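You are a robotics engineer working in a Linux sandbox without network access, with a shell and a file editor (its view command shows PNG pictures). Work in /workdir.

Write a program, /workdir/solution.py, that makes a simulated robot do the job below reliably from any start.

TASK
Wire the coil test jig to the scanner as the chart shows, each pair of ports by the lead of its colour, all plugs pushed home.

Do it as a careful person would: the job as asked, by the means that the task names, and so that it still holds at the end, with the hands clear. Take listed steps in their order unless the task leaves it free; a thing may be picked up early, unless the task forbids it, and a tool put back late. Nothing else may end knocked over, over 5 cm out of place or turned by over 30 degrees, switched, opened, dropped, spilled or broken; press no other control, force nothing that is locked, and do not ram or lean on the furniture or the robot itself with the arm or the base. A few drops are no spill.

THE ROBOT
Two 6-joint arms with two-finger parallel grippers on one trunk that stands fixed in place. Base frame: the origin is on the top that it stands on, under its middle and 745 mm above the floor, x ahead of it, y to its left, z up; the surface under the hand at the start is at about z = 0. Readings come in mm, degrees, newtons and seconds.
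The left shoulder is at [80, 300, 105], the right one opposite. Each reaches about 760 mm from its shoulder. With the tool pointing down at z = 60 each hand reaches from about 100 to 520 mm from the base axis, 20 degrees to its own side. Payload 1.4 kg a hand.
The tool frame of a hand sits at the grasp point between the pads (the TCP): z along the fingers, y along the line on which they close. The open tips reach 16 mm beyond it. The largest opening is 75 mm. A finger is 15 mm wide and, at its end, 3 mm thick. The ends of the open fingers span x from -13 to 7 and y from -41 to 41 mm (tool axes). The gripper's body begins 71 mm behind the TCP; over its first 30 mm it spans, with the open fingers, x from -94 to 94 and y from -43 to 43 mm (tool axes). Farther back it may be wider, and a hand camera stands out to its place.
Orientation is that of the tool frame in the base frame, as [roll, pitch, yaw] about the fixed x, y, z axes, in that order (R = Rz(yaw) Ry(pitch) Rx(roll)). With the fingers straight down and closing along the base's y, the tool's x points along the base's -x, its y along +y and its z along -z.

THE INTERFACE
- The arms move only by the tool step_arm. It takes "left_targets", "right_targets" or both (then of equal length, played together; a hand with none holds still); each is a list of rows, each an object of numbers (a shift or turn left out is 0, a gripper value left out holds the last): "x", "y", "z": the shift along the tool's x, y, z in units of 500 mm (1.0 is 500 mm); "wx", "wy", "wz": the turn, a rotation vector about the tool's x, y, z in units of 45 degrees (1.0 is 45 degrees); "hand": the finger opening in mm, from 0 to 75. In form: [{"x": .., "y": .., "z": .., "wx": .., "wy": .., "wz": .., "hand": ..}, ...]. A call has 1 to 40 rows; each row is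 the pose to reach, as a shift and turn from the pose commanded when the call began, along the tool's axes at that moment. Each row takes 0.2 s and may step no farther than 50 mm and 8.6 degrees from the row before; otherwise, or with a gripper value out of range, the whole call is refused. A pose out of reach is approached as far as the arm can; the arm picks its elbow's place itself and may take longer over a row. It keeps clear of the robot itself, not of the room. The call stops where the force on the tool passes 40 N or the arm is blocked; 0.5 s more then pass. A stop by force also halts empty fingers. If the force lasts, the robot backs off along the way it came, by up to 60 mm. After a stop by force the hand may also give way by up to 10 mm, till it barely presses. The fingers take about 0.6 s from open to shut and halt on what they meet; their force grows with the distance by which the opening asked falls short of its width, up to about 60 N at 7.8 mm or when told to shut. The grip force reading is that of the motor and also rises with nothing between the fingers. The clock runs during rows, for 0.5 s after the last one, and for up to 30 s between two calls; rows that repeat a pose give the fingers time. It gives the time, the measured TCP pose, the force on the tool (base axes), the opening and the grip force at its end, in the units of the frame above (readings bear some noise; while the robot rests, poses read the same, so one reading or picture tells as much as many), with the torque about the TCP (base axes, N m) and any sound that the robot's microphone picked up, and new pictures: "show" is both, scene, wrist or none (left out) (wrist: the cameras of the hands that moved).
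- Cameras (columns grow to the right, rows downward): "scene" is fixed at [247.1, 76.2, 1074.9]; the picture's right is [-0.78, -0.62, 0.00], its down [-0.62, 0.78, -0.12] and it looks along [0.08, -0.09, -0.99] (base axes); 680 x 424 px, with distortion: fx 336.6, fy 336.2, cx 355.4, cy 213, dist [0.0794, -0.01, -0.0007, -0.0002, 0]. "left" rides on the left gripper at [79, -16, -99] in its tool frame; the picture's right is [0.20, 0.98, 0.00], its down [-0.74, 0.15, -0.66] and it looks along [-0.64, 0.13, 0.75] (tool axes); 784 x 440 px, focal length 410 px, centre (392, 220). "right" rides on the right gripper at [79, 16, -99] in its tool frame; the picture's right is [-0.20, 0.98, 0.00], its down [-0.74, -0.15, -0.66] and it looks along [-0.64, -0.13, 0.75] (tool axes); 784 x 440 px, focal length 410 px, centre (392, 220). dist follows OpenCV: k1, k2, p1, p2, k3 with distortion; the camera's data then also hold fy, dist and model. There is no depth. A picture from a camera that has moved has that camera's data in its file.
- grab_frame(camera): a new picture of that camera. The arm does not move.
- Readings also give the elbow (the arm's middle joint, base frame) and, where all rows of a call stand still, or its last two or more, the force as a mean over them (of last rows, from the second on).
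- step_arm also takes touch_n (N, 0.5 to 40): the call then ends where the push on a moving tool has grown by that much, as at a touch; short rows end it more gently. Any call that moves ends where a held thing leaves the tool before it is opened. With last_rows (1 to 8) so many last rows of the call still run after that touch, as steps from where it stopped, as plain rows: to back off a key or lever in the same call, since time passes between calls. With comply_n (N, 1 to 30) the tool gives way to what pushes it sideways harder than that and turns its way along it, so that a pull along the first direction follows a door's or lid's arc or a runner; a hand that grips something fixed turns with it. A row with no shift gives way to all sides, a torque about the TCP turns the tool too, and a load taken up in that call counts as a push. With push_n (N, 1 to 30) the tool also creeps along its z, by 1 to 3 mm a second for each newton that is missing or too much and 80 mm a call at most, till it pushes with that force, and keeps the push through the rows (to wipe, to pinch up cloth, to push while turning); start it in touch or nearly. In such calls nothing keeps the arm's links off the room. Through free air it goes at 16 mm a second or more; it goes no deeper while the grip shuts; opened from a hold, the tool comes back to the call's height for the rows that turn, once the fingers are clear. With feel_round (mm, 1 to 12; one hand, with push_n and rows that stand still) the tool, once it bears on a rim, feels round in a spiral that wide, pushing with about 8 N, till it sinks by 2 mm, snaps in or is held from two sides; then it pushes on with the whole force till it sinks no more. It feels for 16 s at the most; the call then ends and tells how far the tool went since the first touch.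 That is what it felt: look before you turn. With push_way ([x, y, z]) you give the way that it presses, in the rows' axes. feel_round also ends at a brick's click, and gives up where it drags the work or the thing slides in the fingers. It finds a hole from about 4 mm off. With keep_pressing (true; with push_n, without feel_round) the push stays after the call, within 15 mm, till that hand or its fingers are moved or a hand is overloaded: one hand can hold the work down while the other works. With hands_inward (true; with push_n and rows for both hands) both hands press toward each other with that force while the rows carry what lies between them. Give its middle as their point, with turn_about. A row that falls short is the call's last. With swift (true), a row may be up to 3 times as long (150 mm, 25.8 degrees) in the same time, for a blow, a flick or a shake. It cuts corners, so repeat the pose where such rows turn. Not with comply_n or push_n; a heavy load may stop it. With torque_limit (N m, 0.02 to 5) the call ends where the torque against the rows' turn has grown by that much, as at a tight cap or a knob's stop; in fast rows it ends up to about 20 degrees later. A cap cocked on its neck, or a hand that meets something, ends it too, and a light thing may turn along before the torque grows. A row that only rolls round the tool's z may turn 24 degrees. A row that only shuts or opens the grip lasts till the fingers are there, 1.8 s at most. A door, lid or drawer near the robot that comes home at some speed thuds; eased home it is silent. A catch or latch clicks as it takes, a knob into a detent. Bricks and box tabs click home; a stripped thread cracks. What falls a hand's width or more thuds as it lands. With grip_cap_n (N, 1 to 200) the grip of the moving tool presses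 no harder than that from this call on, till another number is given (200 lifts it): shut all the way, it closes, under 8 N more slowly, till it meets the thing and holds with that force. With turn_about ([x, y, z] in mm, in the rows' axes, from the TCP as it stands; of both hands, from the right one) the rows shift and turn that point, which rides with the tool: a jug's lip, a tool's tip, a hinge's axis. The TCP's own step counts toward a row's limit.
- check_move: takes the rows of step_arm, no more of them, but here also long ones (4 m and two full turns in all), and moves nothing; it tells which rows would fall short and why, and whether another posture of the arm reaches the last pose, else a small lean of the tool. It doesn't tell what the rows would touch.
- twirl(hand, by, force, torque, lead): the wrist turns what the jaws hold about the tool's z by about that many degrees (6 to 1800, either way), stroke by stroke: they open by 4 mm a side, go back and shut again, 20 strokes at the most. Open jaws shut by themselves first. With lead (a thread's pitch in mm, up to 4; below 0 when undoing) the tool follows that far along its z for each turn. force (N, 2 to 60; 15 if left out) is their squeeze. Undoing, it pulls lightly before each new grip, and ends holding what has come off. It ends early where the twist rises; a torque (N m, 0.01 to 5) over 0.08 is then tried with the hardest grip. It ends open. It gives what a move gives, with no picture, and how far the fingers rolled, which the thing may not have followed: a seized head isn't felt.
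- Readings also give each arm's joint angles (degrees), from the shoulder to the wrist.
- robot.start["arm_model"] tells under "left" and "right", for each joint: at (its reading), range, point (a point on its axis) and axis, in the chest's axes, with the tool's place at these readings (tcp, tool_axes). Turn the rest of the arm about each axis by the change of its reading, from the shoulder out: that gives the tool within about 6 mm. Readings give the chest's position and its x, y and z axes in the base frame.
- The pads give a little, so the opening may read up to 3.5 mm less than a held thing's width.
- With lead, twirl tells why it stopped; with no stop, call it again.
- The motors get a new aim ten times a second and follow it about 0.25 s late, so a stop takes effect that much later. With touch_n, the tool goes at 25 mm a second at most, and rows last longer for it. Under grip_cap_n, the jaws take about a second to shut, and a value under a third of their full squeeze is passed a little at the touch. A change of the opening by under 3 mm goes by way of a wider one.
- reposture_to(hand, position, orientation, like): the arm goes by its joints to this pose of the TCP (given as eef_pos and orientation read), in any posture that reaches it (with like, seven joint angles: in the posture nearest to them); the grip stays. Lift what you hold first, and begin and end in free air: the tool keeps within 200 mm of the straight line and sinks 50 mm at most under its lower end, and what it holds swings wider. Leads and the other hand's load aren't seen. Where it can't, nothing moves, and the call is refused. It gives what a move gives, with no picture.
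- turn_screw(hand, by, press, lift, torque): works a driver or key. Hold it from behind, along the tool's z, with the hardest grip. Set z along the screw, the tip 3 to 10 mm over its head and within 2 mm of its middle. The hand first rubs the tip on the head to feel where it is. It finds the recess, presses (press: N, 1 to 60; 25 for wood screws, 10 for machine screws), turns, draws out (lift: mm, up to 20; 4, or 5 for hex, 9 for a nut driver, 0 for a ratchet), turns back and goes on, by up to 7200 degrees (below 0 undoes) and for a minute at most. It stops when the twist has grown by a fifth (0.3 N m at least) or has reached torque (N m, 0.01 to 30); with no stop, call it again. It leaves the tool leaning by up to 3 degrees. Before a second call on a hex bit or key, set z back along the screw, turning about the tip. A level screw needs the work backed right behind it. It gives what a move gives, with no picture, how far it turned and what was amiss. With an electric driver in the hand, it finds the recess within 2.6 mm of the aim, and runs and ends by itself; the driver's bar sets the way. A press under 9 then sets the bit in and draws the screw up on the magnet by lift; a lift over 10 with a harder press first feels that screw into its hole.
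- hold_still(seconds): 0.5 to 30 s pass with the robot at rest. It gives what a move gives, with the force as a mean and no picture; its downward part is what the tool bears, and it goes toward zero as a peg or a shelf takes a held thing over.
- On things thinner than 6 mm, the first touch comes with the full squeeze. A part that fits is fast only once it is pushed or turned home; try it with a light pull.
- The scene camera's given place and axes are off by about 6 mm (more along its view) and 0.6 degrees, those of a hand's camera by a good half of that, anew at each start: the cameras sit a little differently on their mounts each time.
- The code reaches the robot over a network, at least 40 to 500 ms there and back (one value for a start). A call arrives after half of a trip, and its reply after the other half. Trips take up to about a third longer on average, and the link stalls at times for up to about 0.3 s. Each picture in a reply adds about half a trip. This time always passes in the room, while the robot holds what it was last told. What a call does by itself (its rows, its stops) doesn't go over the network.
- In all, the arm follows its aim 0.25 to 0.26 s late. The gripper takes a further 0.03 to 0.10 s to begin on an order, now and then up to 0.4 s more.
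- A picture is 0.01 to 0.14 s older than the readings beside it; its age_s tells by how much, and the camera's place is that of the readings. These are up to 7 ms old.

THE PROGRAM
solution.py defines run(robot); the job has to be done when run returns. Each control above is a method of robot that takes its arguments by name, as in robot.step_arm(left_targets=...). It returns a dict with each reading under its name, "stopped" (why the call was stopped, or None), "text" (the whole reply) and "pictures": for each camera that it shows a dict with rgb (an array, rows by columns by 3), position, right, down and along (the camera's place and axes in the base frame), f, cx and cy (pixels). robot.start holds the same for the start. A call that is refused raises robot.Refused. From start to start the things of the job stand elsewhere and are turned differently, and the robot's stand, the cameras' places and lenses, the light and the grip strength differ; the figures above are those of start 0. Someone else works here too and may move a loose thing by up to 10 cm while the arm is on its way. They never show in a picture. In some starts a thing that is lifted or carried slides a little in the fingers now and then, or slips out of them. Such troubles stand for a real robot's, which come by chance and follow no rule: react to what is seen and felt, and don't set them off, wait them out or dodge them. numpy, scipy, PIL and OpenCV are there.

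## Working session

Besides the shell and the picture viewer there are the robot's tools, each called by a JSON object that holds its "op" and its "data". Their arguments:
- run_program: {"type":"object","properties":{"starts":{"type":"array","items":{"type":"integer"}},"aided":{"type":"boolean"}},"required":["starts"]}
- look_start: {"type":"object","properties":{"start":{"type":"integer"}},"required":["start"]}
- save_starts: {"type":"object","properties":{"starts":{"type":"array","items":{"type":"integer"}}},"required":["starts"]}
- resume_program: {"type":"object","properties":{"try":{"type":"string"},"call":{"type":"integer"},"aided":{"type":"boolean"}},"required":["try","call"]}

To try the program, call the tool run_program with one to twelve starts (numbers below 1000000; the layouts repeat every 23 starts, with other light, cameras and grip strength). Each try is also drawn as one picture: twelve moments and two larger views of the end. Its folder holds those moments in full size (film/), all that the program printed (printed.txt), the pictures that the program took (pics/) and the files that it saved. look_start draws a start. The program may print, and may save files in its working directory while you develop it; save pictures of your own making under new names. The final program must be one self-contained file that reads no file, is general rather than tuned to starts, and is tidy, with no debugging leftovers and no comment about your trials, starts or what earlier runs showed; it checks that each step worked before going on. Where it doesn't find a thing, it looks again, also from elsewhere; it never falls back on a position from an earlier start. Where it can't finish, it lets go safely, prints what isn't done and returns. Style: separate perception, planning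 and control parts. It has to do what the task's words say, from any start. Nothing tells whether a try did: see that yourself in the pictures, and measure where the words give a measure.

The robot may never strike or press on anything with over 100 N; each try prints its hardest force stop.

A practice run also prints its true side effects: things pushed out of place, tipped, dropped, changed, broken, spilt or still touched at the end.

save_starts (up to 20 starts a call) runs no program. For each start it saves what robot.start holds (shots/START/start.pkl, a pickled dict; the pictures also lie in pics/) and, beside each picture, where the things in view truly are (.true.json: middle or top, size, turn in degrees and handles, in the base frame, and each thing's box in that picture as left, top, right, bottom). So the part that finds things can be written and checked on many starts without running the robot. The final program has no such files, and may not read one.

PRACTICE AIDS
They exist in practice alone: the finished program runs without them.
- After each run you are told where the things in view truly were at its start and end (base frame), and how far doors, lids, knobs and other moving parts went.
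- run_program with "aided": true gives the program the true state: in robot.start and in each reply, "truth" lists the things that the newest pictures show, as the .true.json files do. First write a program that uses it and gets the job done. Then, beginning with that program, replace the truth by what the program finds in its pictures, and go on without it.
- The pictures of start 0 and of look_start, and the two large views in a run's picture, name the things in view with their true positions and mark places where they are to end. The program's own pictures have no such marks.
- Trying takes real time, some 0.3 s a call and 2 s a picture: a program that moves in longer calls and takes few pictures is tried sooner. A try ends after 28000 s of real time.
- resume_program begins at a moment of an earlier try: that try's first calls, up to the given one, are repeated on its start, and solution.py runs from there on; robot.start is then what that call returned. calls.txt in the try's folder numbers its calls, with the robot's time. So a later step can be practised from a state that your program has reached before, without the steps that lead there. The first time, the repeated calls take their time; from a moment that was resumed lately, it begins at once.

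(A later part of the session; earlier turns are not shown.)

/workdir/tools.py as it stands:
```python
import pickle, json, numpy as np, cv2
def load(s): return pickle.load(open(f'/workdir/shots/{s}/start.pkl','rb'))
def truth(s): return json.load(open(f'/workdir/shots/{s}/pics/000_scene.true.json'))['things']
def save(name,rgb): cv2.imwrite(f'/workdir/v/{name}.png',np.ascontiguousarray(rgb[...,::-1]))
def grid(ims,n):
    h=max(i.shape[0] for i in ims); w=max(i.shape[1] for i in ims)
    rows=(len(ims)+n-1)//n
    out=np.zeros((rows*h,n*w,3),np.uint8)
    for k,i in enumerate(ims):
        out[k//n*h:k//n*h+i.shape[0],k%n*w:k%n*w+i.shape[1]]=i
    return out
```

View /workdir/v/a.png

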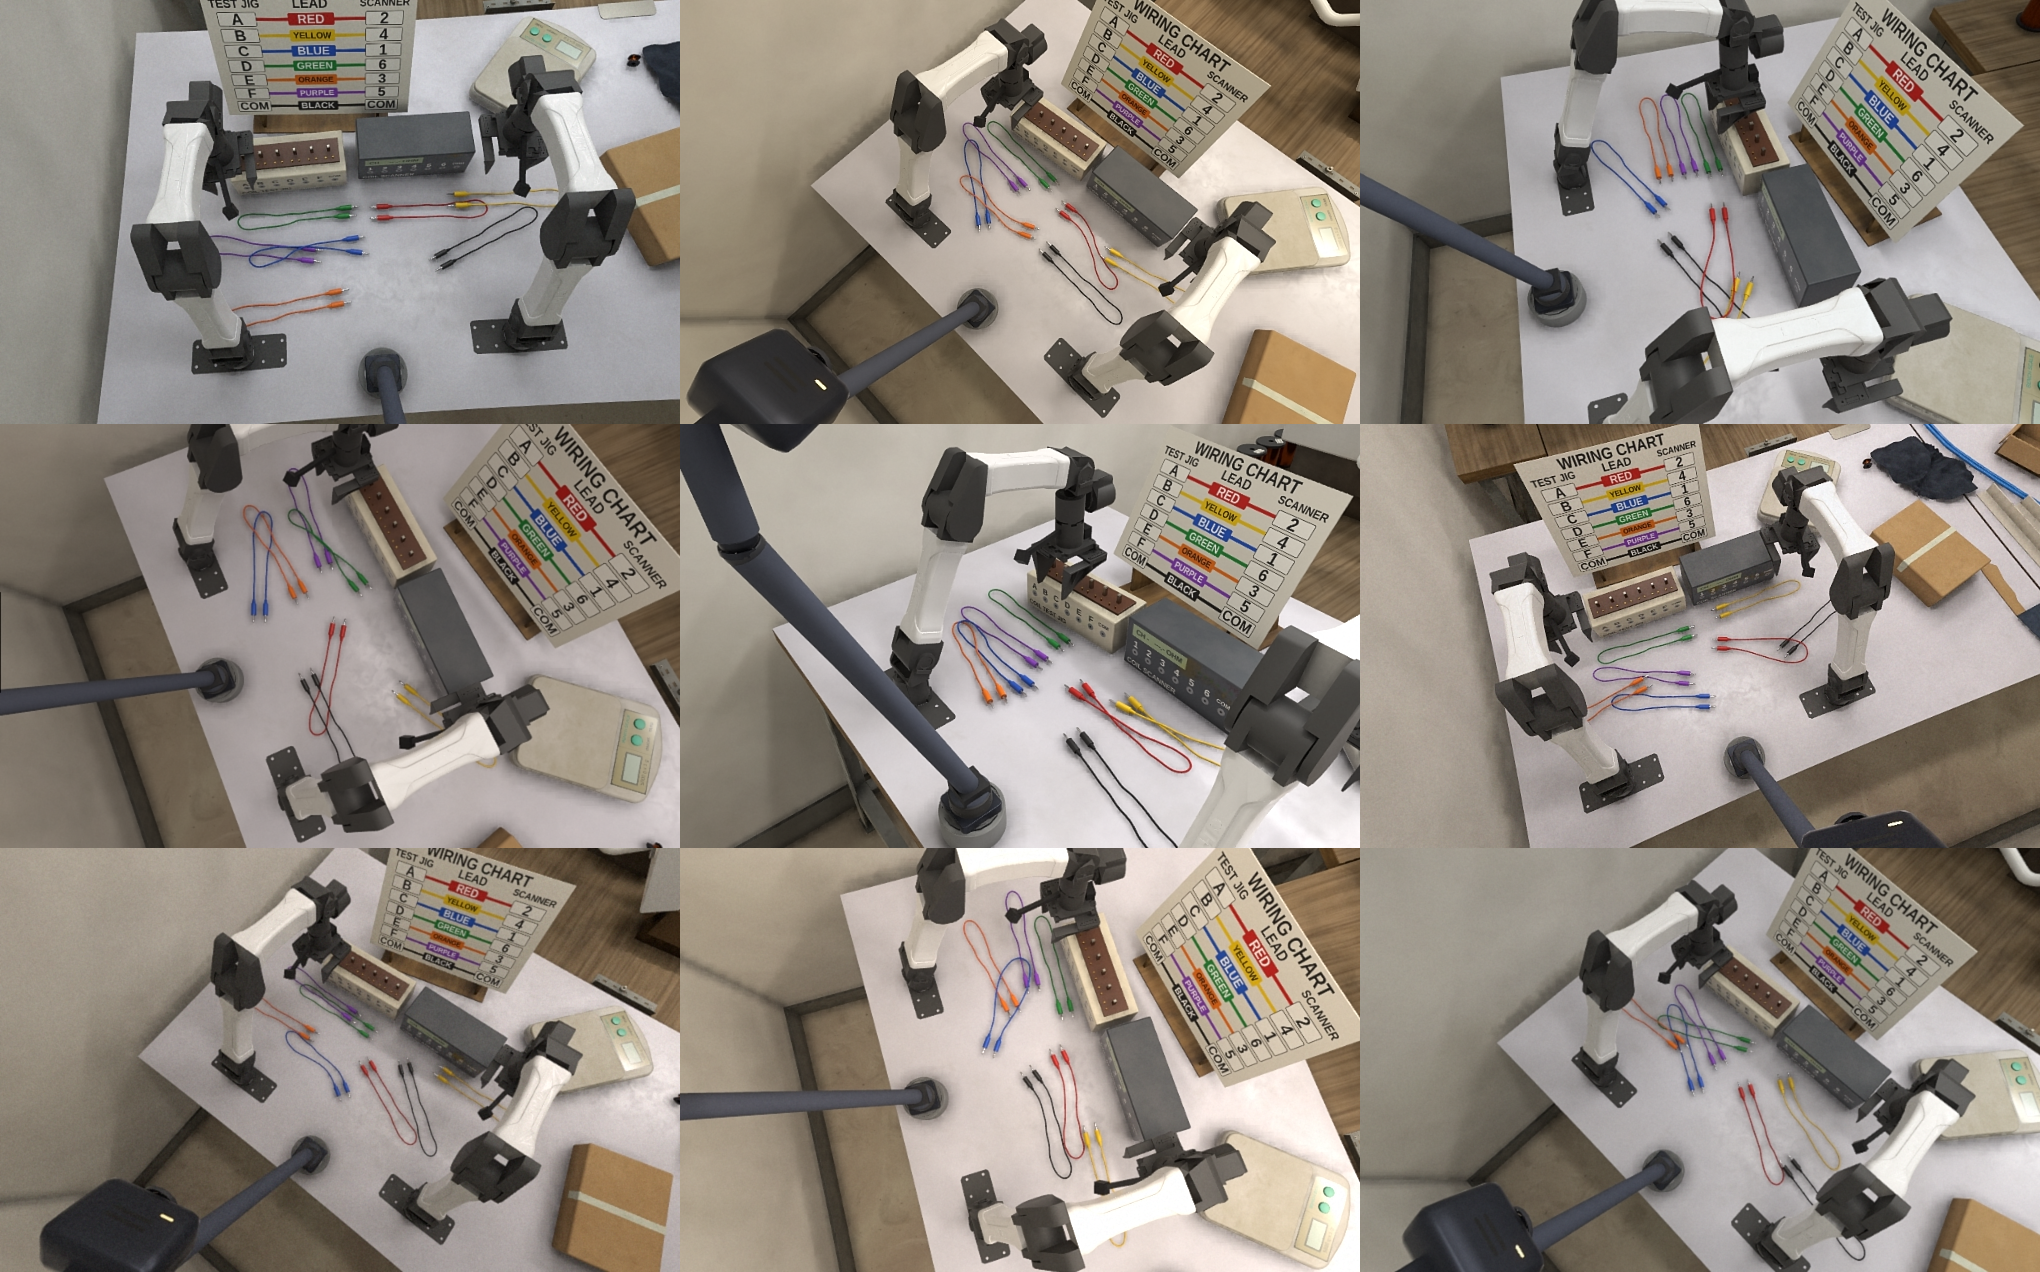

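View /workdir/v/b.png

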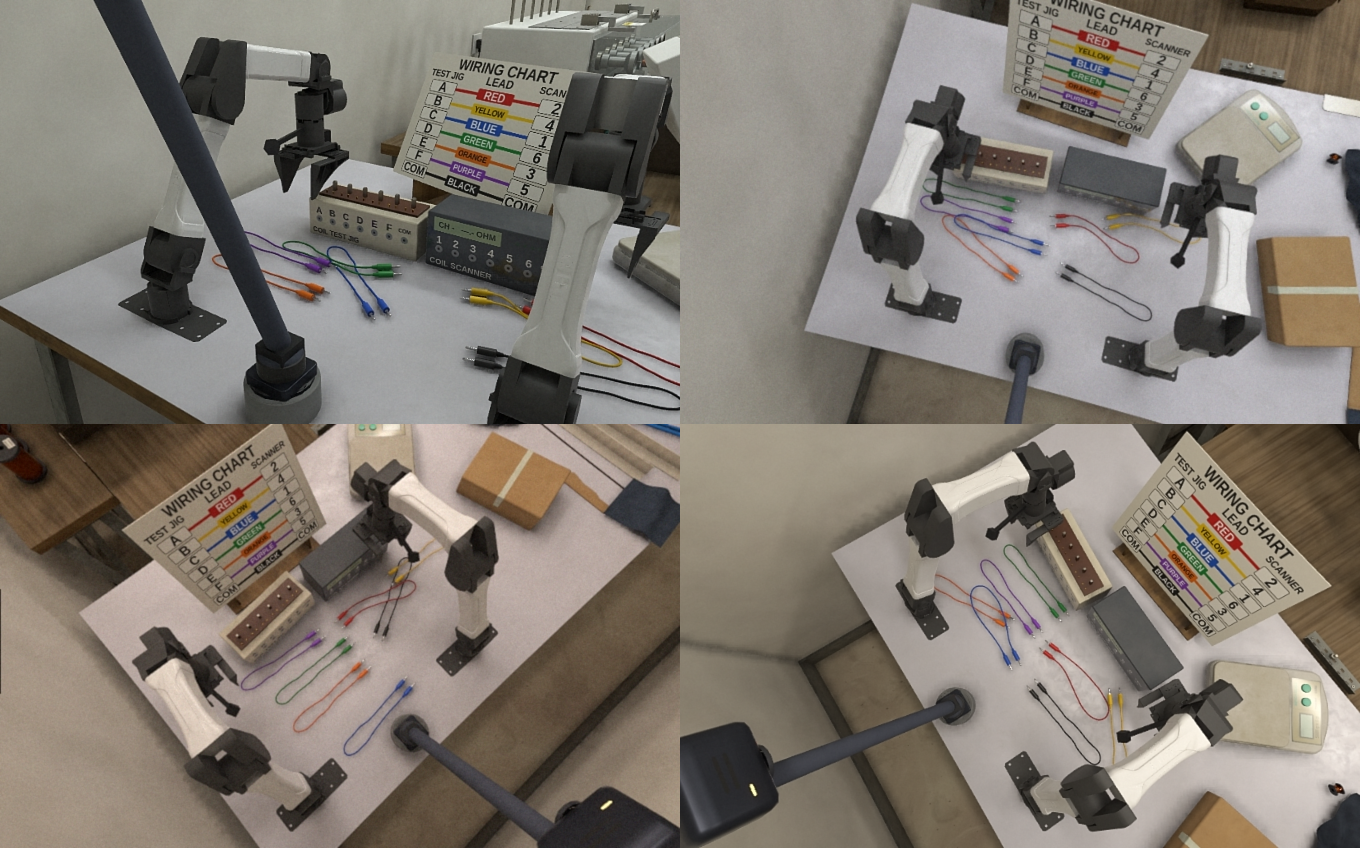

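```bash
cd /workdir; python3 -c "
from tools import *
def z(s,x0,y0,x1,y1,k): return cv2.resize(load(s)['pictures']['scene']['rgb'][y0:y1,x0:x1],None,fx=k,fy=k,interpolation=cv2.INTER_CUBIC)
g=lambda im:(255*(im/255.)**0.6).astype(np.uint8)
save('a',g(grid([z(19,240,40,560,330,3),z(14,260,10,580,300,3)],2)))
save('b',grid([load(s)['pictures'][c]['rgb'][::-1,::-1] for s in (4,12,3) for c in ('left','right')],2))
import glob
names=set()
for f in glob.glob('shots/*/pics/*.true.json'):
    for t in json.load(open(f))['things']:
        if t['name'] not in names: names.add(t['name']); print(f,t)
"
```

```text
shots/3/pics/000_scene.true.json {'name': 'coil scanner', 'centre': [498.0, -160.0, 58.0], 'size': [260.0, 105.0, 115.0], 'yaw': -90.0, 'tilt': 0, 'foot_top_z': [0.0, 115.0], 'box': [290, 101, 388, 190]}
shots/3/pics/000_scene.true.json {'name': 'red lead', 'centre': [359.0, -184.0, 4.0], 'corners': [[377.0, -74.0, 6.0], [318.0, -269.0, 5.0], [362.0, -277.0, 2.0], [404.0, -77.0, 6.0]], 'top_z': 8.0, 'box': [335, 169, 406, 202]}
shots/3/pics/000_scene.true.json {'name': 'red plug', 'centre': [380.0, -48.0, 6.0], 'size': [12.0, 12.0, 56.0], 'yaw': 127.0, 'tilt': 90, 'foot_top_z': [0.0, 12.0], 'box': [321, 199, 339, 208]}
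shots/3/pics/000_scene.true.json {'name': 'yellow lead', 'centre': [294.0, -253.0, 4.0], 'corners': [[339.0, -145.0, 6.0], [229.0, -338.0, 3.0], [246.0, -349.0, 5.0], [366.0, -160.0, 6.0]], 'top_z': 7.0, 'box': [366, 183, 443, 199]}
shots/3/pics/000_scene.true.json {'name': 'yellow plug', 'centre': [352.0, -122.0, 6.0], 'size': [12.0, 12.0, 56.0], 'yaw': -29.0, 'tilt': 90, 'foot_top_z': [-1.0, 13.0], 'box': [347, 196, 367, 200]}
shots/3/pics/000_scene.true.json {'name': 'blue lead', 'centre': [212.0, 135.0, 2.0], 'corners': [[192.0, 236.0, 2.0], [173.0, 231.0, 2.0], [225.0, 19.0, 6.0], [260.0, 27.0, 6.0]], 'top_z': 6.0, 'box': [273, 251, 339, 321]}
shots/3/pics/000_scene.true.json {'name': 'blue plug', 'centre': [261.0, 1.0, 6.0], 'size': [12.0, 12.0, 56.0], 'yaw': -174.0, 'tilt': 90, 'foot_top_z': [0.0, 13.0], 'box': [328, 240, 346, 253]}
shots/3/pics/000_scene.true.json {'name': 'green lead', 'centre': [358.0, 172.0, 2.0], 'corners': [[367.0, 282.0, 2.0], [344.0, 279.0, 2.0], [344.0, 55.0, 6.0], [372.0, 55.0, 6.0]], 'top_z': 6.0, 'box': [227, 224, 305, 276]}
shots/3/pics/000_scene.true.json {'name': 'green plug', 'centre': [372.0, 29.0, 6.0], 'size': [12.0, 12.0, 56.0], 'yaw': -171.0, 'tilt': 90, 'foot_top_z': [0.0, 13.0], 'box': [300, 214, 316, 225]}
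shots/3/pics/000_scene.true.json {'name': 'orange lead', 'centre': [223.0, 152.0, 5.0], 'corners': [[262.0, 253.0, 6.0], [159.0, 50.0, 6.0], [180.0, 48.0, 6.0], [277.0, 245.0, 3.0]], 'top_z': 7.0, 'box': [254, 278, 341, 300]}
shots/3/pics/000_scene.true.json {'name': 'orange plug', 'centre': [165.0, 26.0, 6.0], 'size': [12.0, 12.0, 56.0], 'yaw': 145.0, 'tilt': 90, 'foot_top_z': [-1.0, 13.0], 'box': [338, 277, 359, 282]}
shots/7/pics/000_scene.true.json {'name': 'purple lead', 'centre': [288.0, 160.0, 2.0], 'corners': [[282.0, 267.0, 2.0], [262.0, 264.0, 2.0], [293.0, 43.0, 6.0], [321.0, 47.0, 6.0]], 'top_z': 6.0, 'box': [228, 192, 290, 241]}
shots/7/pics/000_scene.true.json {'name': 'black lead', 'centre': [284.0, -290.0, 4.0], 'corners': [[322.0, -185.0, 6.0], [223.0, -381.0, 2.0], [239.0, -391.0, 2.0], [350.0, -189.0, 6.0]], 'top_z': 6.0, 'box': [376, 302, 423, 432]}
```

View /workdir/v/a.png

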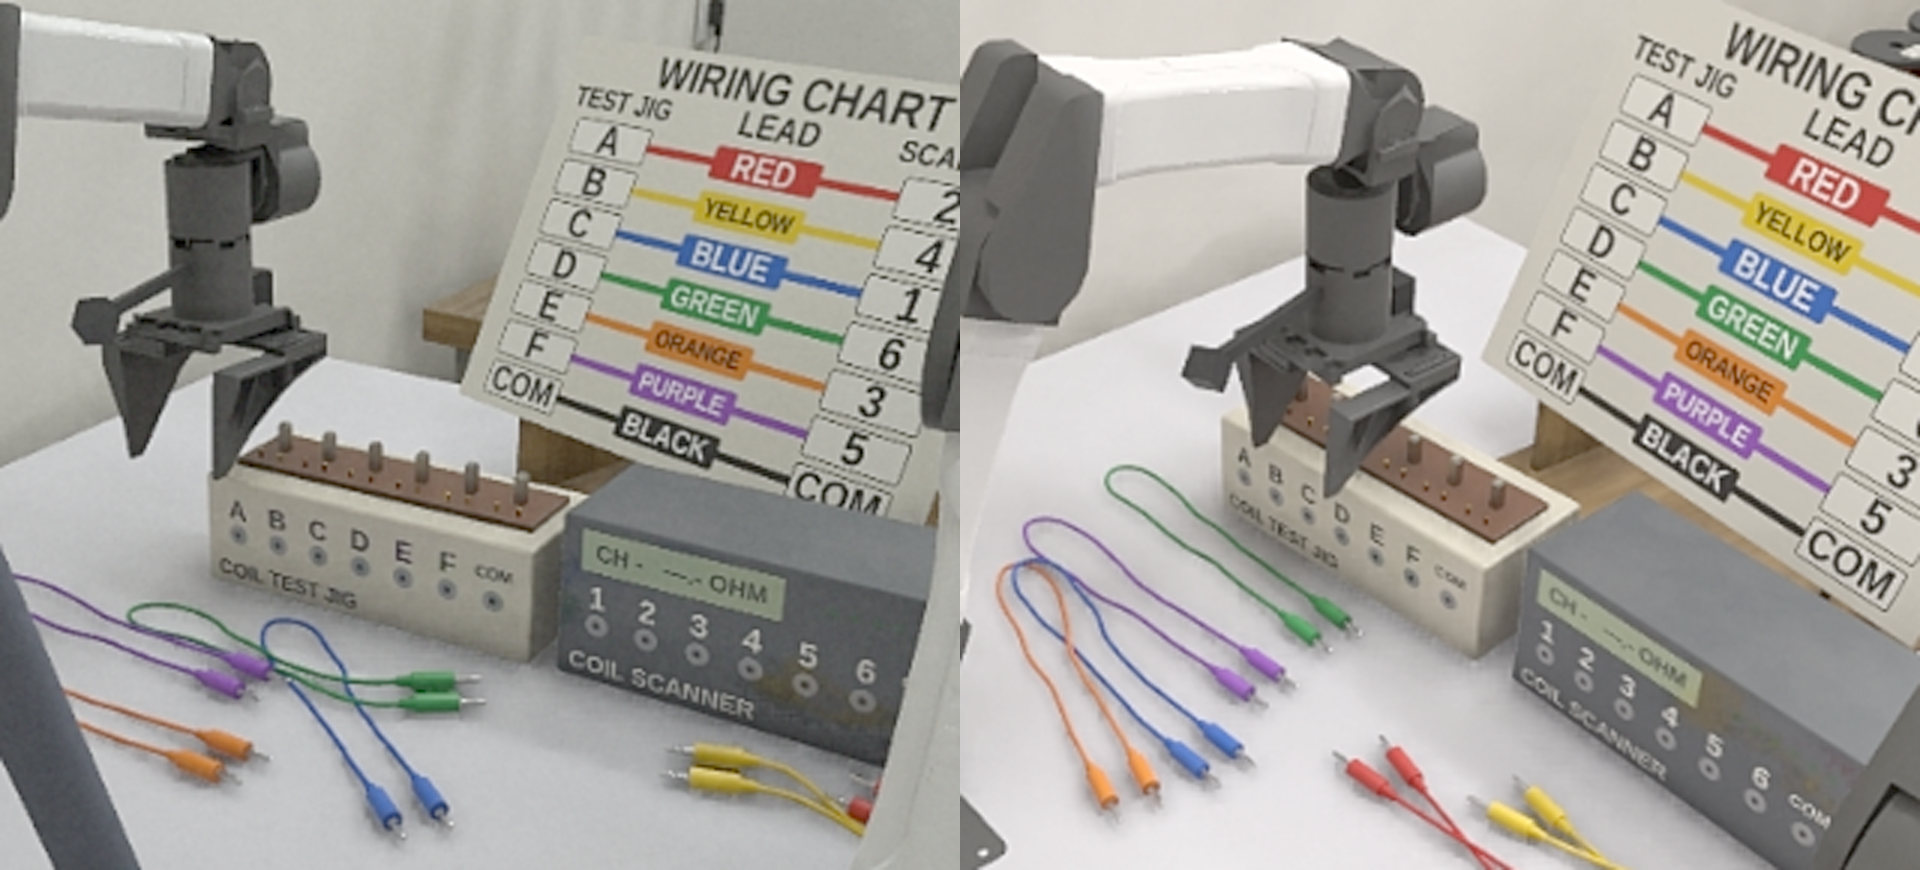

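View /workdir/v/b.png

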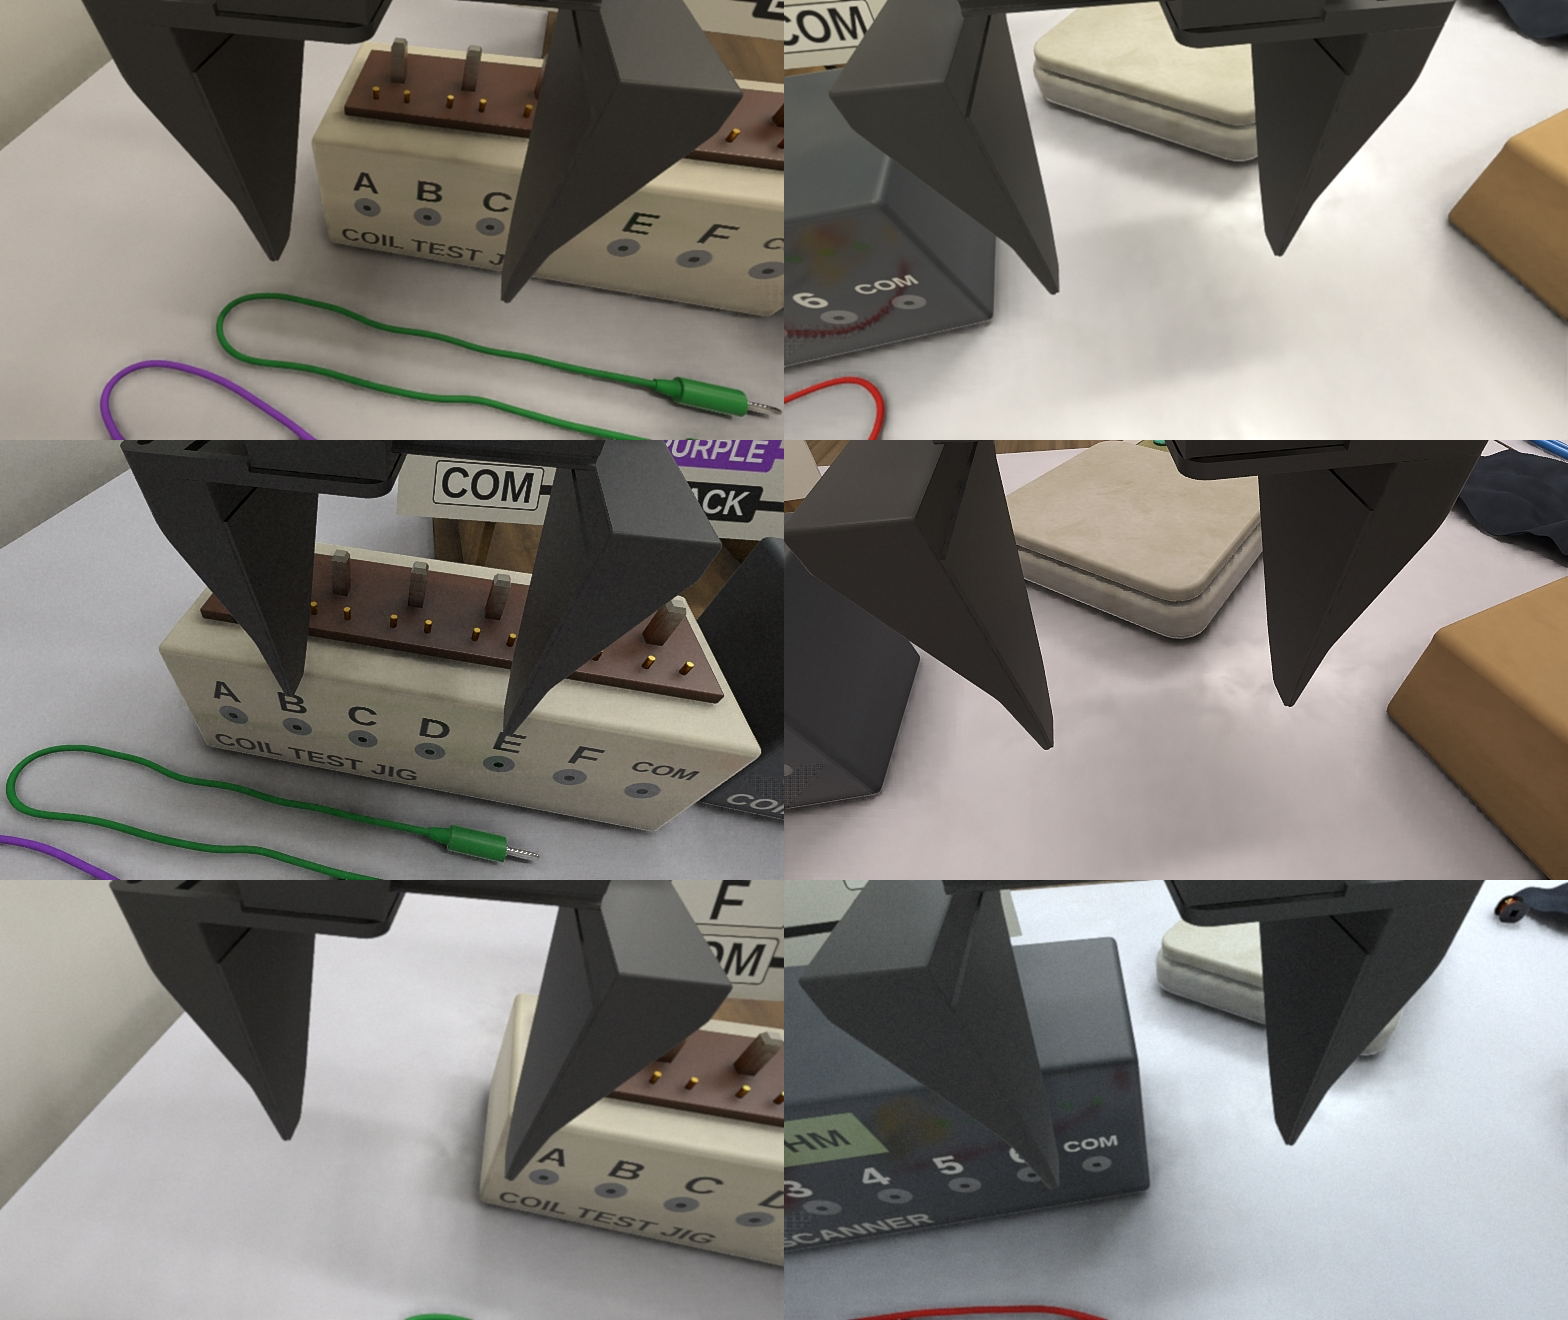

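```bash
cd /workdir; cat > base0.py <<'E'
import numpy as np, cv2, time, os, pickle
from scipy.spatial.transform import Rotation as Rot
def R_of(rpy): return Rot.from_euler('xyz',rpy,degrees=True).as_matrix()
def tool_R(yaw,tilt,roll=0):
    return Rot.from_euler('ZXY',[yaw,roll,180-tilt],degrees=True).as_matrix()
LOG=[]
class Bot:
    def __init__(s,robot):
        s.r=robot; s.last=robot.start; s.t0=time.time()
    def pose(s,h): return np.array(s.last[h+'_eef_pos']),R_of(s.last[h+'_orientation'])
    def note(s,tag,o):
        s.last=o if 'left_eef_pos' in o else s.last
        LOG.append((tag,o))
    def step(s,tag='',**k):
        t=time.time(); o=s.r.step_arm(**k); s.note(tag,o)
        for h in ('left','right'):
            if h+'_targets' in k: print(tag,h,'t',o['clock'],'real %.1f'%(time.time()-t),o[h+'_eef_pos'],o[h+'_orientation'],'F',o[h+'_contact_force'],'w',o[h+'_grip_width'],o[h+'_grip_force'],o['stopped'])
        return o
    def rows(s,h,p,R,hand=None,n=None,mm=40,deg=8):
        p0,R0=s.pose(h); d=R0.T@(np.array(p,float)-p0); w=Rot.from_matrix(R0.T@R).as_rotvec(degrees=True)
        n=n or max(1,int(np.ceil(max(np.linalg.norm(d)/mm,np.linalg.norm(w)/deg))))
        out=[]
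        for i in range(1,n+1):
            a=i/n; r=dict(zip(('x','y','z','wx','wy','wz'),map(float,np.r_[d*a/500,w*a/45])))
            if hand is not None: r['hand']=hand
            out.append(r)
        return out
    def go(s,tag='',hand=None,mm=40,**k):
        t={h:k.pop(h) for h in ('left','right') if h in k}
        n=max(len(s.rows(h,*v,mm=mm)) for h,v in t.items())
        return s.step(tag,**{h+'_targets':s.rows(h,*v,hand=hand,n=n) for h,v in t.items()},**k)
    def dump(s): pickle.dump(LOG,open('log.pkl','wb'))
E
cat base0.py > solution.py; cat >> solution.py <<'E'
def run(robot):
    print(os.getcwd(),os.listdir('.'),os.path.exists('/workdir/tools.py'),os.cpu_count())
    print([m for m in dir(robot) if not m.startswith('_')])
    b=Bot(robot)
    b.note('start',robot.start)
    b.go('up',left=([380,294,200],tool_R(0,0)),right=([380,-294,200],tool_R(0,0)))
    o=b.go('a',left=([250,200,200],tool_R(0,0)),right=([250,-200,200],tool_R(0,0)),show='both')
    print(o['text']); print(o.keys()); print(o.get('truth'))
    b.go('b',left=([330,100,110],tool_R(0,30)),right=([330,-200,110],tool_R(0,30)),show='both')
    b.go('c',left=([380,100,60],tool_R(0,30)),right=([380,-200,60],tool_R(0,30)),show='both',hand=12)
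    b.go('c2',left=([380,100,60],tool_R(0,30)),right=([380,-200,60],tool_R(0,30)),show='wrist',hand=30)
    for ax in range(3):
        for d in [1,1,1,1,2,2,-1,-1,-1,-1,-2,-2,-2,-2,4]:
            rows={}
            for h in ('left','right'):
                v=b.pose(h)[1].T@np.eye(3)[ax]*d/500
                rows[h+'_targets']=[dict(x=v[0],y=v[1],z=v[2])]
            b.step('small %d %d'%(ax,d),**rows)
    o=robot.grab_frame(camera='left'); print(o.keys(), o.get('text'))
    b.dump()
E
```

```text
(no output)
```

{"op": "run_program", "data": {"starts": [0], "aided": true}}

```text
start 0: the program ran to its end; ended at 50 s after 51 calls; force stops 0; side effects: none; picture: runs/003_start0/film.png
truly, at the start (base frame, mm): coil scanner middle [497.0, -210.0, 58.0], turned -90.0 degrees; red lead middle [299.0, -227.0, 2.0]; red plug middle [309.0, -82.0, 6.0], turned 156.0 degrees; red plug middle [336.0, -91.0, 6.0], turned -12.0 degrees; yellow lead middle [354.0, -313.0, 4.0]; yellow plug middle [357.0, -171.0, 6.0], turned -174.0 degrees; yellow plug middle [384.0, -173.0, 6.0], turned -15.0 degrees; blue lead middle [217.0, 216.0, 2.0]; blue plug middle [204.0, 73.0, 6.0], turned -7.0 degrees; blue plug middle [176.0, 79.0, 6.0], turned -12.0 degrees; green lead middle [397.0, 124.0, 2.0]; green plug middle [402.0, -20.0, 6.0], turned -176.0 degrees; green plug middle [374.0, -18.0, 6.0], turned -7.0 degrees; orange lead middle [247.0, 220.0, 4.0]; orange plug middle [274.0, 74.0, 6.0], turned -174.0 degrees; orange plug middle [233.0, 80.0, 6.0], turned -172.0 degrees
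truly, at the end (base frame, mm): coil scanner middle [497.0, -210.0, 58.0], turned -90.0 degrees; red lead middle [299.0, -227.0, 2.0]; red plug middle [309.0, -82.0, 6.0], turned 156.0 degrees; red plug middle [336.0, -91.0, 6.0], turned -12.0 degrees; yellow lead middle [354.0, -313.0, 4.0]; yellow plug middle [357.0, -171.0, 6.0], turned -174.0 degrees; yellow plug middle [384.0, -173.0, 6.0], turned -15.0 degrees; blue lead middle [217.0, 216.0, 2.0]; blue plug middle [204.0, 73.0, 6.0], turned -7.0 degrees; blue plug middle [176.0, 79.0, 6.0], turned -12.0 degrees; green lead middle [397.0, 124.0, 2.0]; green plug middle [402.0, -20.0, 6.0], turned -176.0 degrees; green plug middle [374.0, -18.0, 6.0], turned -7.0 degrees; orange lead middle [247.0, 220.0, 4.0]; orange plug middle [274.0, 74.0, 6.0], turned -174.0 degrees; orange plug middle [233.0, 80.0, 6.0], turned -172.0 degrees
eft t 40.2 real 1.6 [384.1, 101.8, 52.9] [179.3, 30.3, 179.2] F [-0.5, 1.6, -1.4] w 29.9 0.1 None
small 2 2 right t 40.2 real 1.6 [385.7, -200.5, 55.7] [-180.0, 30.7, -179.6] F [-1.0, -0.4, -1.4] w 29.9 0.0 None
small 2 2 left t 41.1 real 0.8 [383.0, 102.0, 53.1] [179.1, 30.1, 179.0] F [-1.5, 0.5, -2.1] w 29.9 0.1 None
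small 2 2 right t 41.1 real 0.8 [385.8, -200.8, 55.9] [-180.0, 30.7, -179.6] F [-0.4, -0.4, -2.7] w 29.9 0.1 None
small 2 -1 left t 42.0 real 0.9 [383.0, 102.0, 53.6] [179.1, 30.0, 179.0] F [-0.8, 1.0, -2.0] w 29.9 0.0 None
small 2 -1 right t 42.0 real 0.9 [385.9, -200.8, 56.0] [-180.0, 30.7, -179.6] F [1.4, -0.6, -2.0] w 29.9 0.1 None
small 2 -1 left t 42.9 real 0.8 [383.4, 102.2, 54.0] [179.1, 30.0, 179.0] F [-1.0, 1.2, -1.5] w 29.9 0.1 None
small 2 -1 right t 42.9 real 0.8 [385.7, -200.5, 56.0] [-180.0, 30.7, -179.5] F [-0.6, -0.4, -1.9] w 29.9 0.0 None
small 2 -1 left t 43.8 real 0.8 [383.5, 102.3, 54.1] [179.1, 30.1, 179.1] F [-0.6, 0.5, -1.3] w 29.9 0.0 None
small 2 -1 right t 43.8 real 0.8 [385.7, -200.4, 56.1] [-180.0, 30.8, -179.5] F [0.1, 0.3, -1.3] w 29.9 0.2 None
small 2 -1 left t 44.8 real 0.8 [383.4, 102.0, 54.2] [179.2, 30.1, 179.0] F [-1.0, 1.1, -0.9] w 29.9 0.0 None
small 2 -1 right t 44.8 real 0.8 [385.9, -200.6, 56.1] [-180.0, 30.8, -179.6] F [0.1, -0.4, -1.0] w 29.9 0.1 None
small 2 -2 left t 45.7 real 1.5 [383.4, 101.9, 54.2] [179.2, 30.1, 179.0] F [0.9, -0.4, -0.2] w 29.9 0.1 None
small 2 -2 right t 45.7 real 1.5 [385.9, -200.5, 56.1] [-180.0, 30.8, -179.6] F [1.0, -0.7, 0.0] w 29.9 0.0 None
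small 2 -2 left t 46.6 real 0.9 [384.0, 101.7, 54.2] [179.3, 30.2, 179.1] F [0.1, 0.6, -0.1] w 29.9 0.2 None
small 2 -2 right t 46.6 real 0.9 [385.8, -200.3, 56.1] [-180.0, 30.8, -179.5] F [1.6, 0.5, 0.1] w 29.9 0.1 None
small 2 -2 left t 47.5 real 0.9 [385.3, 100.5, 54.8] [179.6, 30.6, 179.3] F [1.0, -1.2, 0.5] w 29.9 0.0 None
small 2 -2 right t 47.5 real 0.9 [386.1, -200.1, 56.1] [179.9, 30.8, -179.5] F [0.7, 0.3, 0.6] w 29.9 0.0 None
small 2 -2 left t 48.4 real 0.8 [386.9, 99.7, 55.2] [179.9, 30.9, 179.4] F [1.1, -0.6, 0.9] w 29.9 0.0 None
small 2 -2 right t 48.4 real 0.8 [387.3, -199.5, 55.8] [179.8, 31.2, -179.6] F [1.6, 0.0, 0.4] w 29.9 0.1 None
small 2 4 left t 49.4 real 0.9 [387.1, 99.3, 55.4] [179.9, 31.0, 179.4] F [0.3, -0.4, -0.7] w 29.9 0.0 None
small 2 4 right t 49.4 real 0.9 [387.8, -199.3, 55.8] [179.7, 31.3, -179.7] F [0.7, -0.6, 0.5] w 29.9 0.1 None
dict_keys(['stopped', 'text', 'taken', 'truth', 'pictures']) taken
```

```bash
cd /workdir; ls runs/003_start0 runs/003_start0/*/ | head -60; cut -c1-220 runs/003_start0/printed.txt | grep -v 'small.*right'; head -5 runs/003_start0/calls.txt
```

```text
runs/003_start0:
calls.txt
film
film.png
log.pkl
pics
printed.txt
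solution.py

runs/003_start0/film/:
00_0s.png
01_2s.png
02_4s.png
03_6s.png
04_12s.png
05_17s.png
06_23s.png
07_28s.png
08_34s.png
09_39s.png
10_45s.png
11_50s.png

runs/003_start0/pics/:
000_left.json
000_left.png
000_right.json
000_right.png
000_scene.json
000_scene.png
002_left.json
002_left.png
002_right.json
002_right.png
002_scene.json
002_scene.png
003_left.json
003_left.png
003_right.json
003_right.png
003_scene.json
003_scene.png
004_left.json
004_left.png
004_right.json
004_right.png
004_scene.json
004_scene.png
005_left.json
005_left.png
005_right.json
005_right.png
058_left.json
058_left.png
/workdir/runs/003_start0 ['.link', 'solution.py', 'printed.txt', 'pics'] True 2
['Refused', 'start']
up left t 1.1 real 1.3 [390.9, 292.8, 146.8] [-179.4, -0.9, -179.9] F [0.1, 0.8, -3.0] w 74.9 0.0 None
up right t 1.1 real 1.3 [391.9, -293.3, 145.8] [179.4, -1.3, 179.8] F [-0.8, -0.4, -1.2] w 74.9 0.1 None
a left t 2.4 real 4.1 [334.2, 255.8, 176.3] [-179.3, 0.7, 179.5] F [2.9, -0.3, 2.8] w 74.9 0.1 None
a right t 2.4 real 4.1 [327.8, -249.3, 178.4] [179.2, 1.2, -179.2] F [2.4, -0.6, 1.2] w 74.9 0.0 None
clock: 2.4
left_eef_pos: [334.2, 255.8, 176.3]
left_orientation: [-179.3, 0.7, 179.5]
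left_contact_force: [2.9, -0.3, 2.8]
left_torque: [-0.05, -0.02, -0.06]
left_grip_width: 74.9
left_grip_force: 0.1
left_joint angles: [7.7, 11.3, 0.0, 80.3, 87.6, 89.4, 7.1]
left_elbow: [131.0, 290.0, 364.0]
left hand out of reach, approached as far as the arm can: row 3 (row 3: joint 4 at its end (1 is at the shoulder); short by 33.0 mm and 0.0 degrees)
right_eef_pos: [327.8, -249.3, 178.4]
right_orientation: [179.2, 1.2, -179.2]
right_contact_force: [2.4, -0.6, 1.2]
right_torque: [0.0, 0.03, 0.04]
right_grip_width: 74.9
right_grip_force: 0.0
right_joint angles: [9.1, 9.6, 0.0, 81.8, 87.3, 89.4, 8.2]
right_elbow: [123.0, -289.9, 365.0]
right hand out of reach, approached as far as the arm can: row 3 (row 3: joint 4 at its end (1 is at the shoulder); short by 24.0 mm and 0.0 degrees)
left joints allow a turn about the tool's z of: [130.0, -110.0]
right joints allow a turn about the tool's z of: [110.0, -130.0]
chest position: [-0.0, -0.2, 105.1]
chest axes: [[1.0, 0.0, 0.0], [0.0, 1.0, 0.0], [0.0, 0.0, 1.0]]
dict_keys(['stopped', 'text', 'clock', 'left_eef_pos', 'left_orientation', 'left_contact_force', 'left_torque', 'left_grip_width', 'left_grip_force', 'left_joint angles', 'left_elbow', 'left hand out of reach, approached
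[{'name': 'coil scanner', 'centre': [497.0, -210.0, 58.0], 'size': [260.0, 105.0, 115.0], 'yaw': -90.0, 'tilt': 0, 'foot_top_z': [0.0, 115.0]}, {'name': 'red lead', 'centre': [299.0, -227.0, 2.0], 'corners': [[306.0, -10
b left t 4.4 real 3.9 [317.2, 103.7, 107.6] [178.7, 26.5, 177.5] F [1.5, -1.5, 1.4] w 74.9 0.1 None
b right t 4.4 real 3.9 [313.5, -203.9, 105.6] [-178.8, 25.7, -178.7] F [1.8, 0.9, 1.1] w 74.9 0.0 None
c left t 6.1 real 3.1 [384.4, 100.8, 69.4] [-179.3, 32.5, -176.8] F [-0.5, -0.9, 0.8] w 12.0 0.1 None
c right t 6.1 real 3.1 [386.8, -201.1, 71.0] [180.0, 32.8, 177.7] F [-0.1, 1.0, 0.3] w 11.7 0.1 None
c2 left t 7.9 real 2.6 [387.7, 97.0, 64.1] [-179.3, 32.1, -179.7] F [-0.3, -0.7, 1.8] w 29.9 0.1 None
c2 right t 7.9 real 2.6 [389.6, -197.8, 65.5] [179.4, 32.4, -180.0] F [-0.3, 1.4, 1.9] w 29.9 0.0 None
small 0 1 left t 9.0 real 0.9 [387.6, 97.1, 64.0] [-179.3, 32.1, -179.8] F [-1.0, -0.4, 1.5] w 29.9 0.1 None
small 0 1 left t 9.9 real 0.8 [387.8, 97.5, 63.1] [-179.4, 32.0, -179.8] F [-2.5, 0.2, 1.6] w 29.9 0.1 None
small 0 1 left t 10.8 real 0.8 [388.0, 97.9, 62.4] [-179.5, 31.9, -179.9] F [-1.8, 0.4, 0.3] w 29.9 0.0 None
small 0 1 left t 11.8 real 0.8 [388.0, 98.7, 60.3] [-179.7, 31.6, 180.0] F [-2.1, 0.2, 0.5] w 29.9 0.1 None
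small 0 2 left t 12.7 real 1.5 [388.1, 98.8, 59.0] [-179.9, 31.4, 179.9] F [-2.8, 0.7, -0.6] w 29.9 0.1 None
small 0 2 left t 13.6 real 0.9 [388.5, 99.7, 56.8] [179.9, 31.1, 179.8] F [-2.8, 2.0, -0.7] w 29.9 0.0 None
small 0 -1 left t 14.5 real 0.8 [388.6, 99.8, 56.4] [179.8, 31.0, 179.7] F [-3.0, 1.5, -0.4] w 29.9 0.1 None
small 0 -1 left t 15.4 real 0.8 [388.7, 99.8, 56.5] [179.8, 31.0, 179.7] F [-2.2, -0.2, -1.4] w 29.9 0.1 None
small 0 -1 left t 16.4 real 1.0 [388.7, 99.8, 56.5] [179.8, 31.0, 179.8] F [-0.8, 0.0, 0.5] w 29.9 0.0 None
small 0 -1 left t 17.3 real 1.0 [388.7, 99.8, 56.6] [179.8, 31.0, 179.8] F [-1.4, -0.2, 1.3] w 29.9 0.1 None
small 0 -2 left t 18.2 real 1.4 [388.6, 99.8, 56.6] [179.9, 31.1, 179.8] F [0.4, -1.0, 0.9] w 29.9 0.0 None
small 0 -2 left t 19.1 real 0.9 [388.3, 99.4, 56.7] [179.9, 31.1, 179.7] F [2.3, -1.6, -0.1] w 29.9 0.0 None
small 0 -2 left t 20.0 real 0.7 [387.7, 98.6, 56.9] [179.9, 31.1, 179.6] F [1.8, -1.6, 0.9] w 29.9 0.1 None
small 0 -2 left t 20.9 real 0.8 [386.2, 99.2, 55.2] [179.7, 30.8, 179.4] F [1.8, -1.6, 1.2] w 29.9 0.0 None
small 0 4 left t 21.8 real 0.8 [386.5, 99.7, 55.0] [179.7, 30.8, 179.5] F [-0.4, 0.0, 0.6] w 29.9 0.0 None
small 1 1 left t 22.8 real 0.8 [386.8, 100.4, 55.1] [179.7, 30.8, 179.6] F [0.5, -1.0, -0.1] w 29.9 0.1 None
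small 1 1 left t 23.7 real 1.5 [387.0, 100.8, 55.1] [179.7, 30.8, 179.6] F [1.6, -1.9, -0.6] w 29.9 0.1 None
small 1 1 left t 24.6 real 0.9 [387.1, 100.9, 54.9] [179.7, 30.8, 179.6] F [1.6, -2.5, 0.5] w 29.9 0.1 None
small 1 1 left t 25.5 real 0.8 [387.2, 101.1, 54.8] [179.6, 30.8, 179.7] F [1.6, -3.4, 0.1] w 29.9 0.1 None
small 1 2 left t 26.4 real 0.8 [386.8, 102.4, 54.1] [179.5, 30.6, 179.6] F [2.3, -1.3, 1.3] w 29.9 0.0 None
small 1 2 left t 27.3 real 0.7 [385.9, 104.4, 52.5] [179.3, 30.4, 179.5] F [1.5, -2.8, 0.2] w 29.9 0.1 None
small 1 -1 left t 28.2 real 0.9 [386.0, 104.5, 52.4] [179.3, 30.4, 179.5] F [2.3, -3.2, 0.3] w 29.9 0.0 None
small 1 -1 left t 29.1 real 1.4 [386.0, 104.5, 52.4] [179.3, 30.4, 179.5] F [2.1, -1.8, -0.7] w 29.9 0.0 None
small 1 -1 left t 30.0 real 0.8 [386.0, 104.4, 52.4] [179.3, 30.4, 179.5] F [1.5, -1.3, -0.5] w 29.9 0.0 None
small 1 -1 left t 31.0 real 0.8 [385.9, 104.3, 52.4] [179.3, 30.4, 179.5] F [0.3, -0.9, -0.5] w 29.9 0.1 None
small 1 -2 left t 31.9 real 0.8 [385.6, 103.6, 52.4] [179.3, 30.4, 179.4] F [1.0, 0.3, 0.3] w 29.9 0.1 None
small 1 -2 left t 32.8 real 0.8 [385.1, 102.6, 52.5] [179.3, 30.4, 179.2] F [0.4, 0.0, -0.8] w 29.9 0.1 None
small 1 -2 left t 33.7 real 0.8 [384.8, 101.9, 52.4] [179.4, 30.4, 179.2] F [-1.5, 2.0, -0.8] w 29.9 0.1 None
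small 1 -2 left t 34.6 real 1.6 [384.3, 100.9, 52.6] [179.4, 30.5, 179.1] F [-2.5, 2.3, -1.8] w 29.9 0.1 None
small 1 4 left t 35.5 real 1.2 [384.7, 101.3, 52.7] [179.4, 30.5, 179.2] F [-1.1, 1.2, 0.0] w 29.9 0.1 None
small 2 1 left t 36.5 real 1.0 [384.8, 101.4, 52.7] [179.5, 30.5, 179.2] F [-0.2, 0.5, -0.4] w 29.9 0.0 None
small 2 1 left t 37.4 real 0.9 [384.8, 101.3, 52.9] [179.5, 30.5, 179.2] F [-0.2, 1.8, -0.3] w 29.9 0.1 None
small 2 1 left t 38.3 real 0.9 [384.8, 101.2, 53.0] [179.5, 30.5, 179.2] F [-0.9, 0.8, -1.0] w 29.9 0.0 None
small 2 1 left t 39.3 real 0.9 [384.9, 101.1, 53.2] [179.5, 30.5, 179.2] F [-1.4, 0.2, -2.0] w 29.9 0.0 None
small 2 2 left t 40.2 real 1.6 [384.1, 101.8, 52.9] [179.3, 30.3, 179.2] F [-0.5, 1.6, -1.4] w 29.9 0.1 None
small 2 2 left t 41.1 real 0.8 [383.0, 102.0, 53.1] [179.1, 30.1, 179.0] F [-1.5, 0.5, -2.1] w 29.9 0.1 None
small 2 -1 left t 42.0 real 0.9 [383.0, 102.0, 53.6] [179.1, 30.0, 179.0] F [-0.8, 1.0, -2.0] w 29.9 0.0 None
small 2 -1 left t 42.9 real 0.8 [383.4, 102.2, 54.0] [179.1, 30.0, 179.0] F [-1.0, 1.2, -1.5] w 29.9 0.1 None
small 2 -1 left t 43.8 real 0.8 [383.5, 102.3, 54.1] [179.1, 30.1, 179.1] F [-0.6, 0.5, -1.3] w 29.9 0.0 None
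small 2 -1 left t 44.8 real 0.8 [383.4, 102.0, 54.2] [179.2, 30.1, 179.0] F [-1.0, 1.1, -0.9] w 29.9 0.0 None
small 2 -2 left t 45.7 real 1.5 [383.4, 101.9, 54.2] [179.2, 30.1, 179.0] F [0.9, -0.4, -0.2] w 29.9 0.1 None
small 2 -2 left t 46.6 real 0.9 [384.0, 101.7, 54.2] [179.3, 30.2, 179.1] F [0.1, 0.6, -0.1] w 29.9 0.2 None
small 2 -2 left t 47.5 real 0.9 [385.3, 100.5, 54.8] [179.6, 30.6, 179.3] F [1.0, -1.2, 0.5] w 29.9 0.0 None
small 2 -2 left t 48.4 real 0.8 [386.9, 99.7, 55.2] [179.9, 30.9, 179.4] F [1.1, -0.6, 0.9] w 29.9 0.0 None
small 2 4 left t 49.4 real 0.9 [387.1, 99.3, 55.4] [179.9, 31.0, 179.4] F [0.3, -0.4, -0.7] w 29.9 0.0 None
dict_keys(['stopped', 'text', 'taken', 'truth', 'pictures']) taken
1 1.1 s step_arm
2 2.4 s step_arm
3 4.4 s step_arm
4 6.1 s step_arm
5 7.9 s step_arm
```

```bash
cd /workdir; cat >> tools.py <<'E'
def pic(run,n,c):
    im=cv2.imread(f'/workdir/runs/{run}/pics/{n:03d}_{c}.png')[...,::-1]
    return im if c=='scene' else im[::-1,::-1]
def zoom(im,x0,y0,x1,y1,k): return cv2.resize(np.ascontiguousarray(im[y0:y1,x0:x1]),None,fx=k,fy=k,interpolation=cv2.INTER_CUBIC)
def gam(im,g=0.6): return (255*(im/255.)**g).astype(np.uint8)
E
python3 -c "
from tools import *
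r='003_start0'
save('a',grid([pic(r,n,c) for n in (2,3,4,5) for c in ('left','right')],2))
save('b',gam(grid([zoom(pic(r,n,'scene'),200,60,520,380,3) for n in (2,4)],2)))
"
```

```text
(no output)
```

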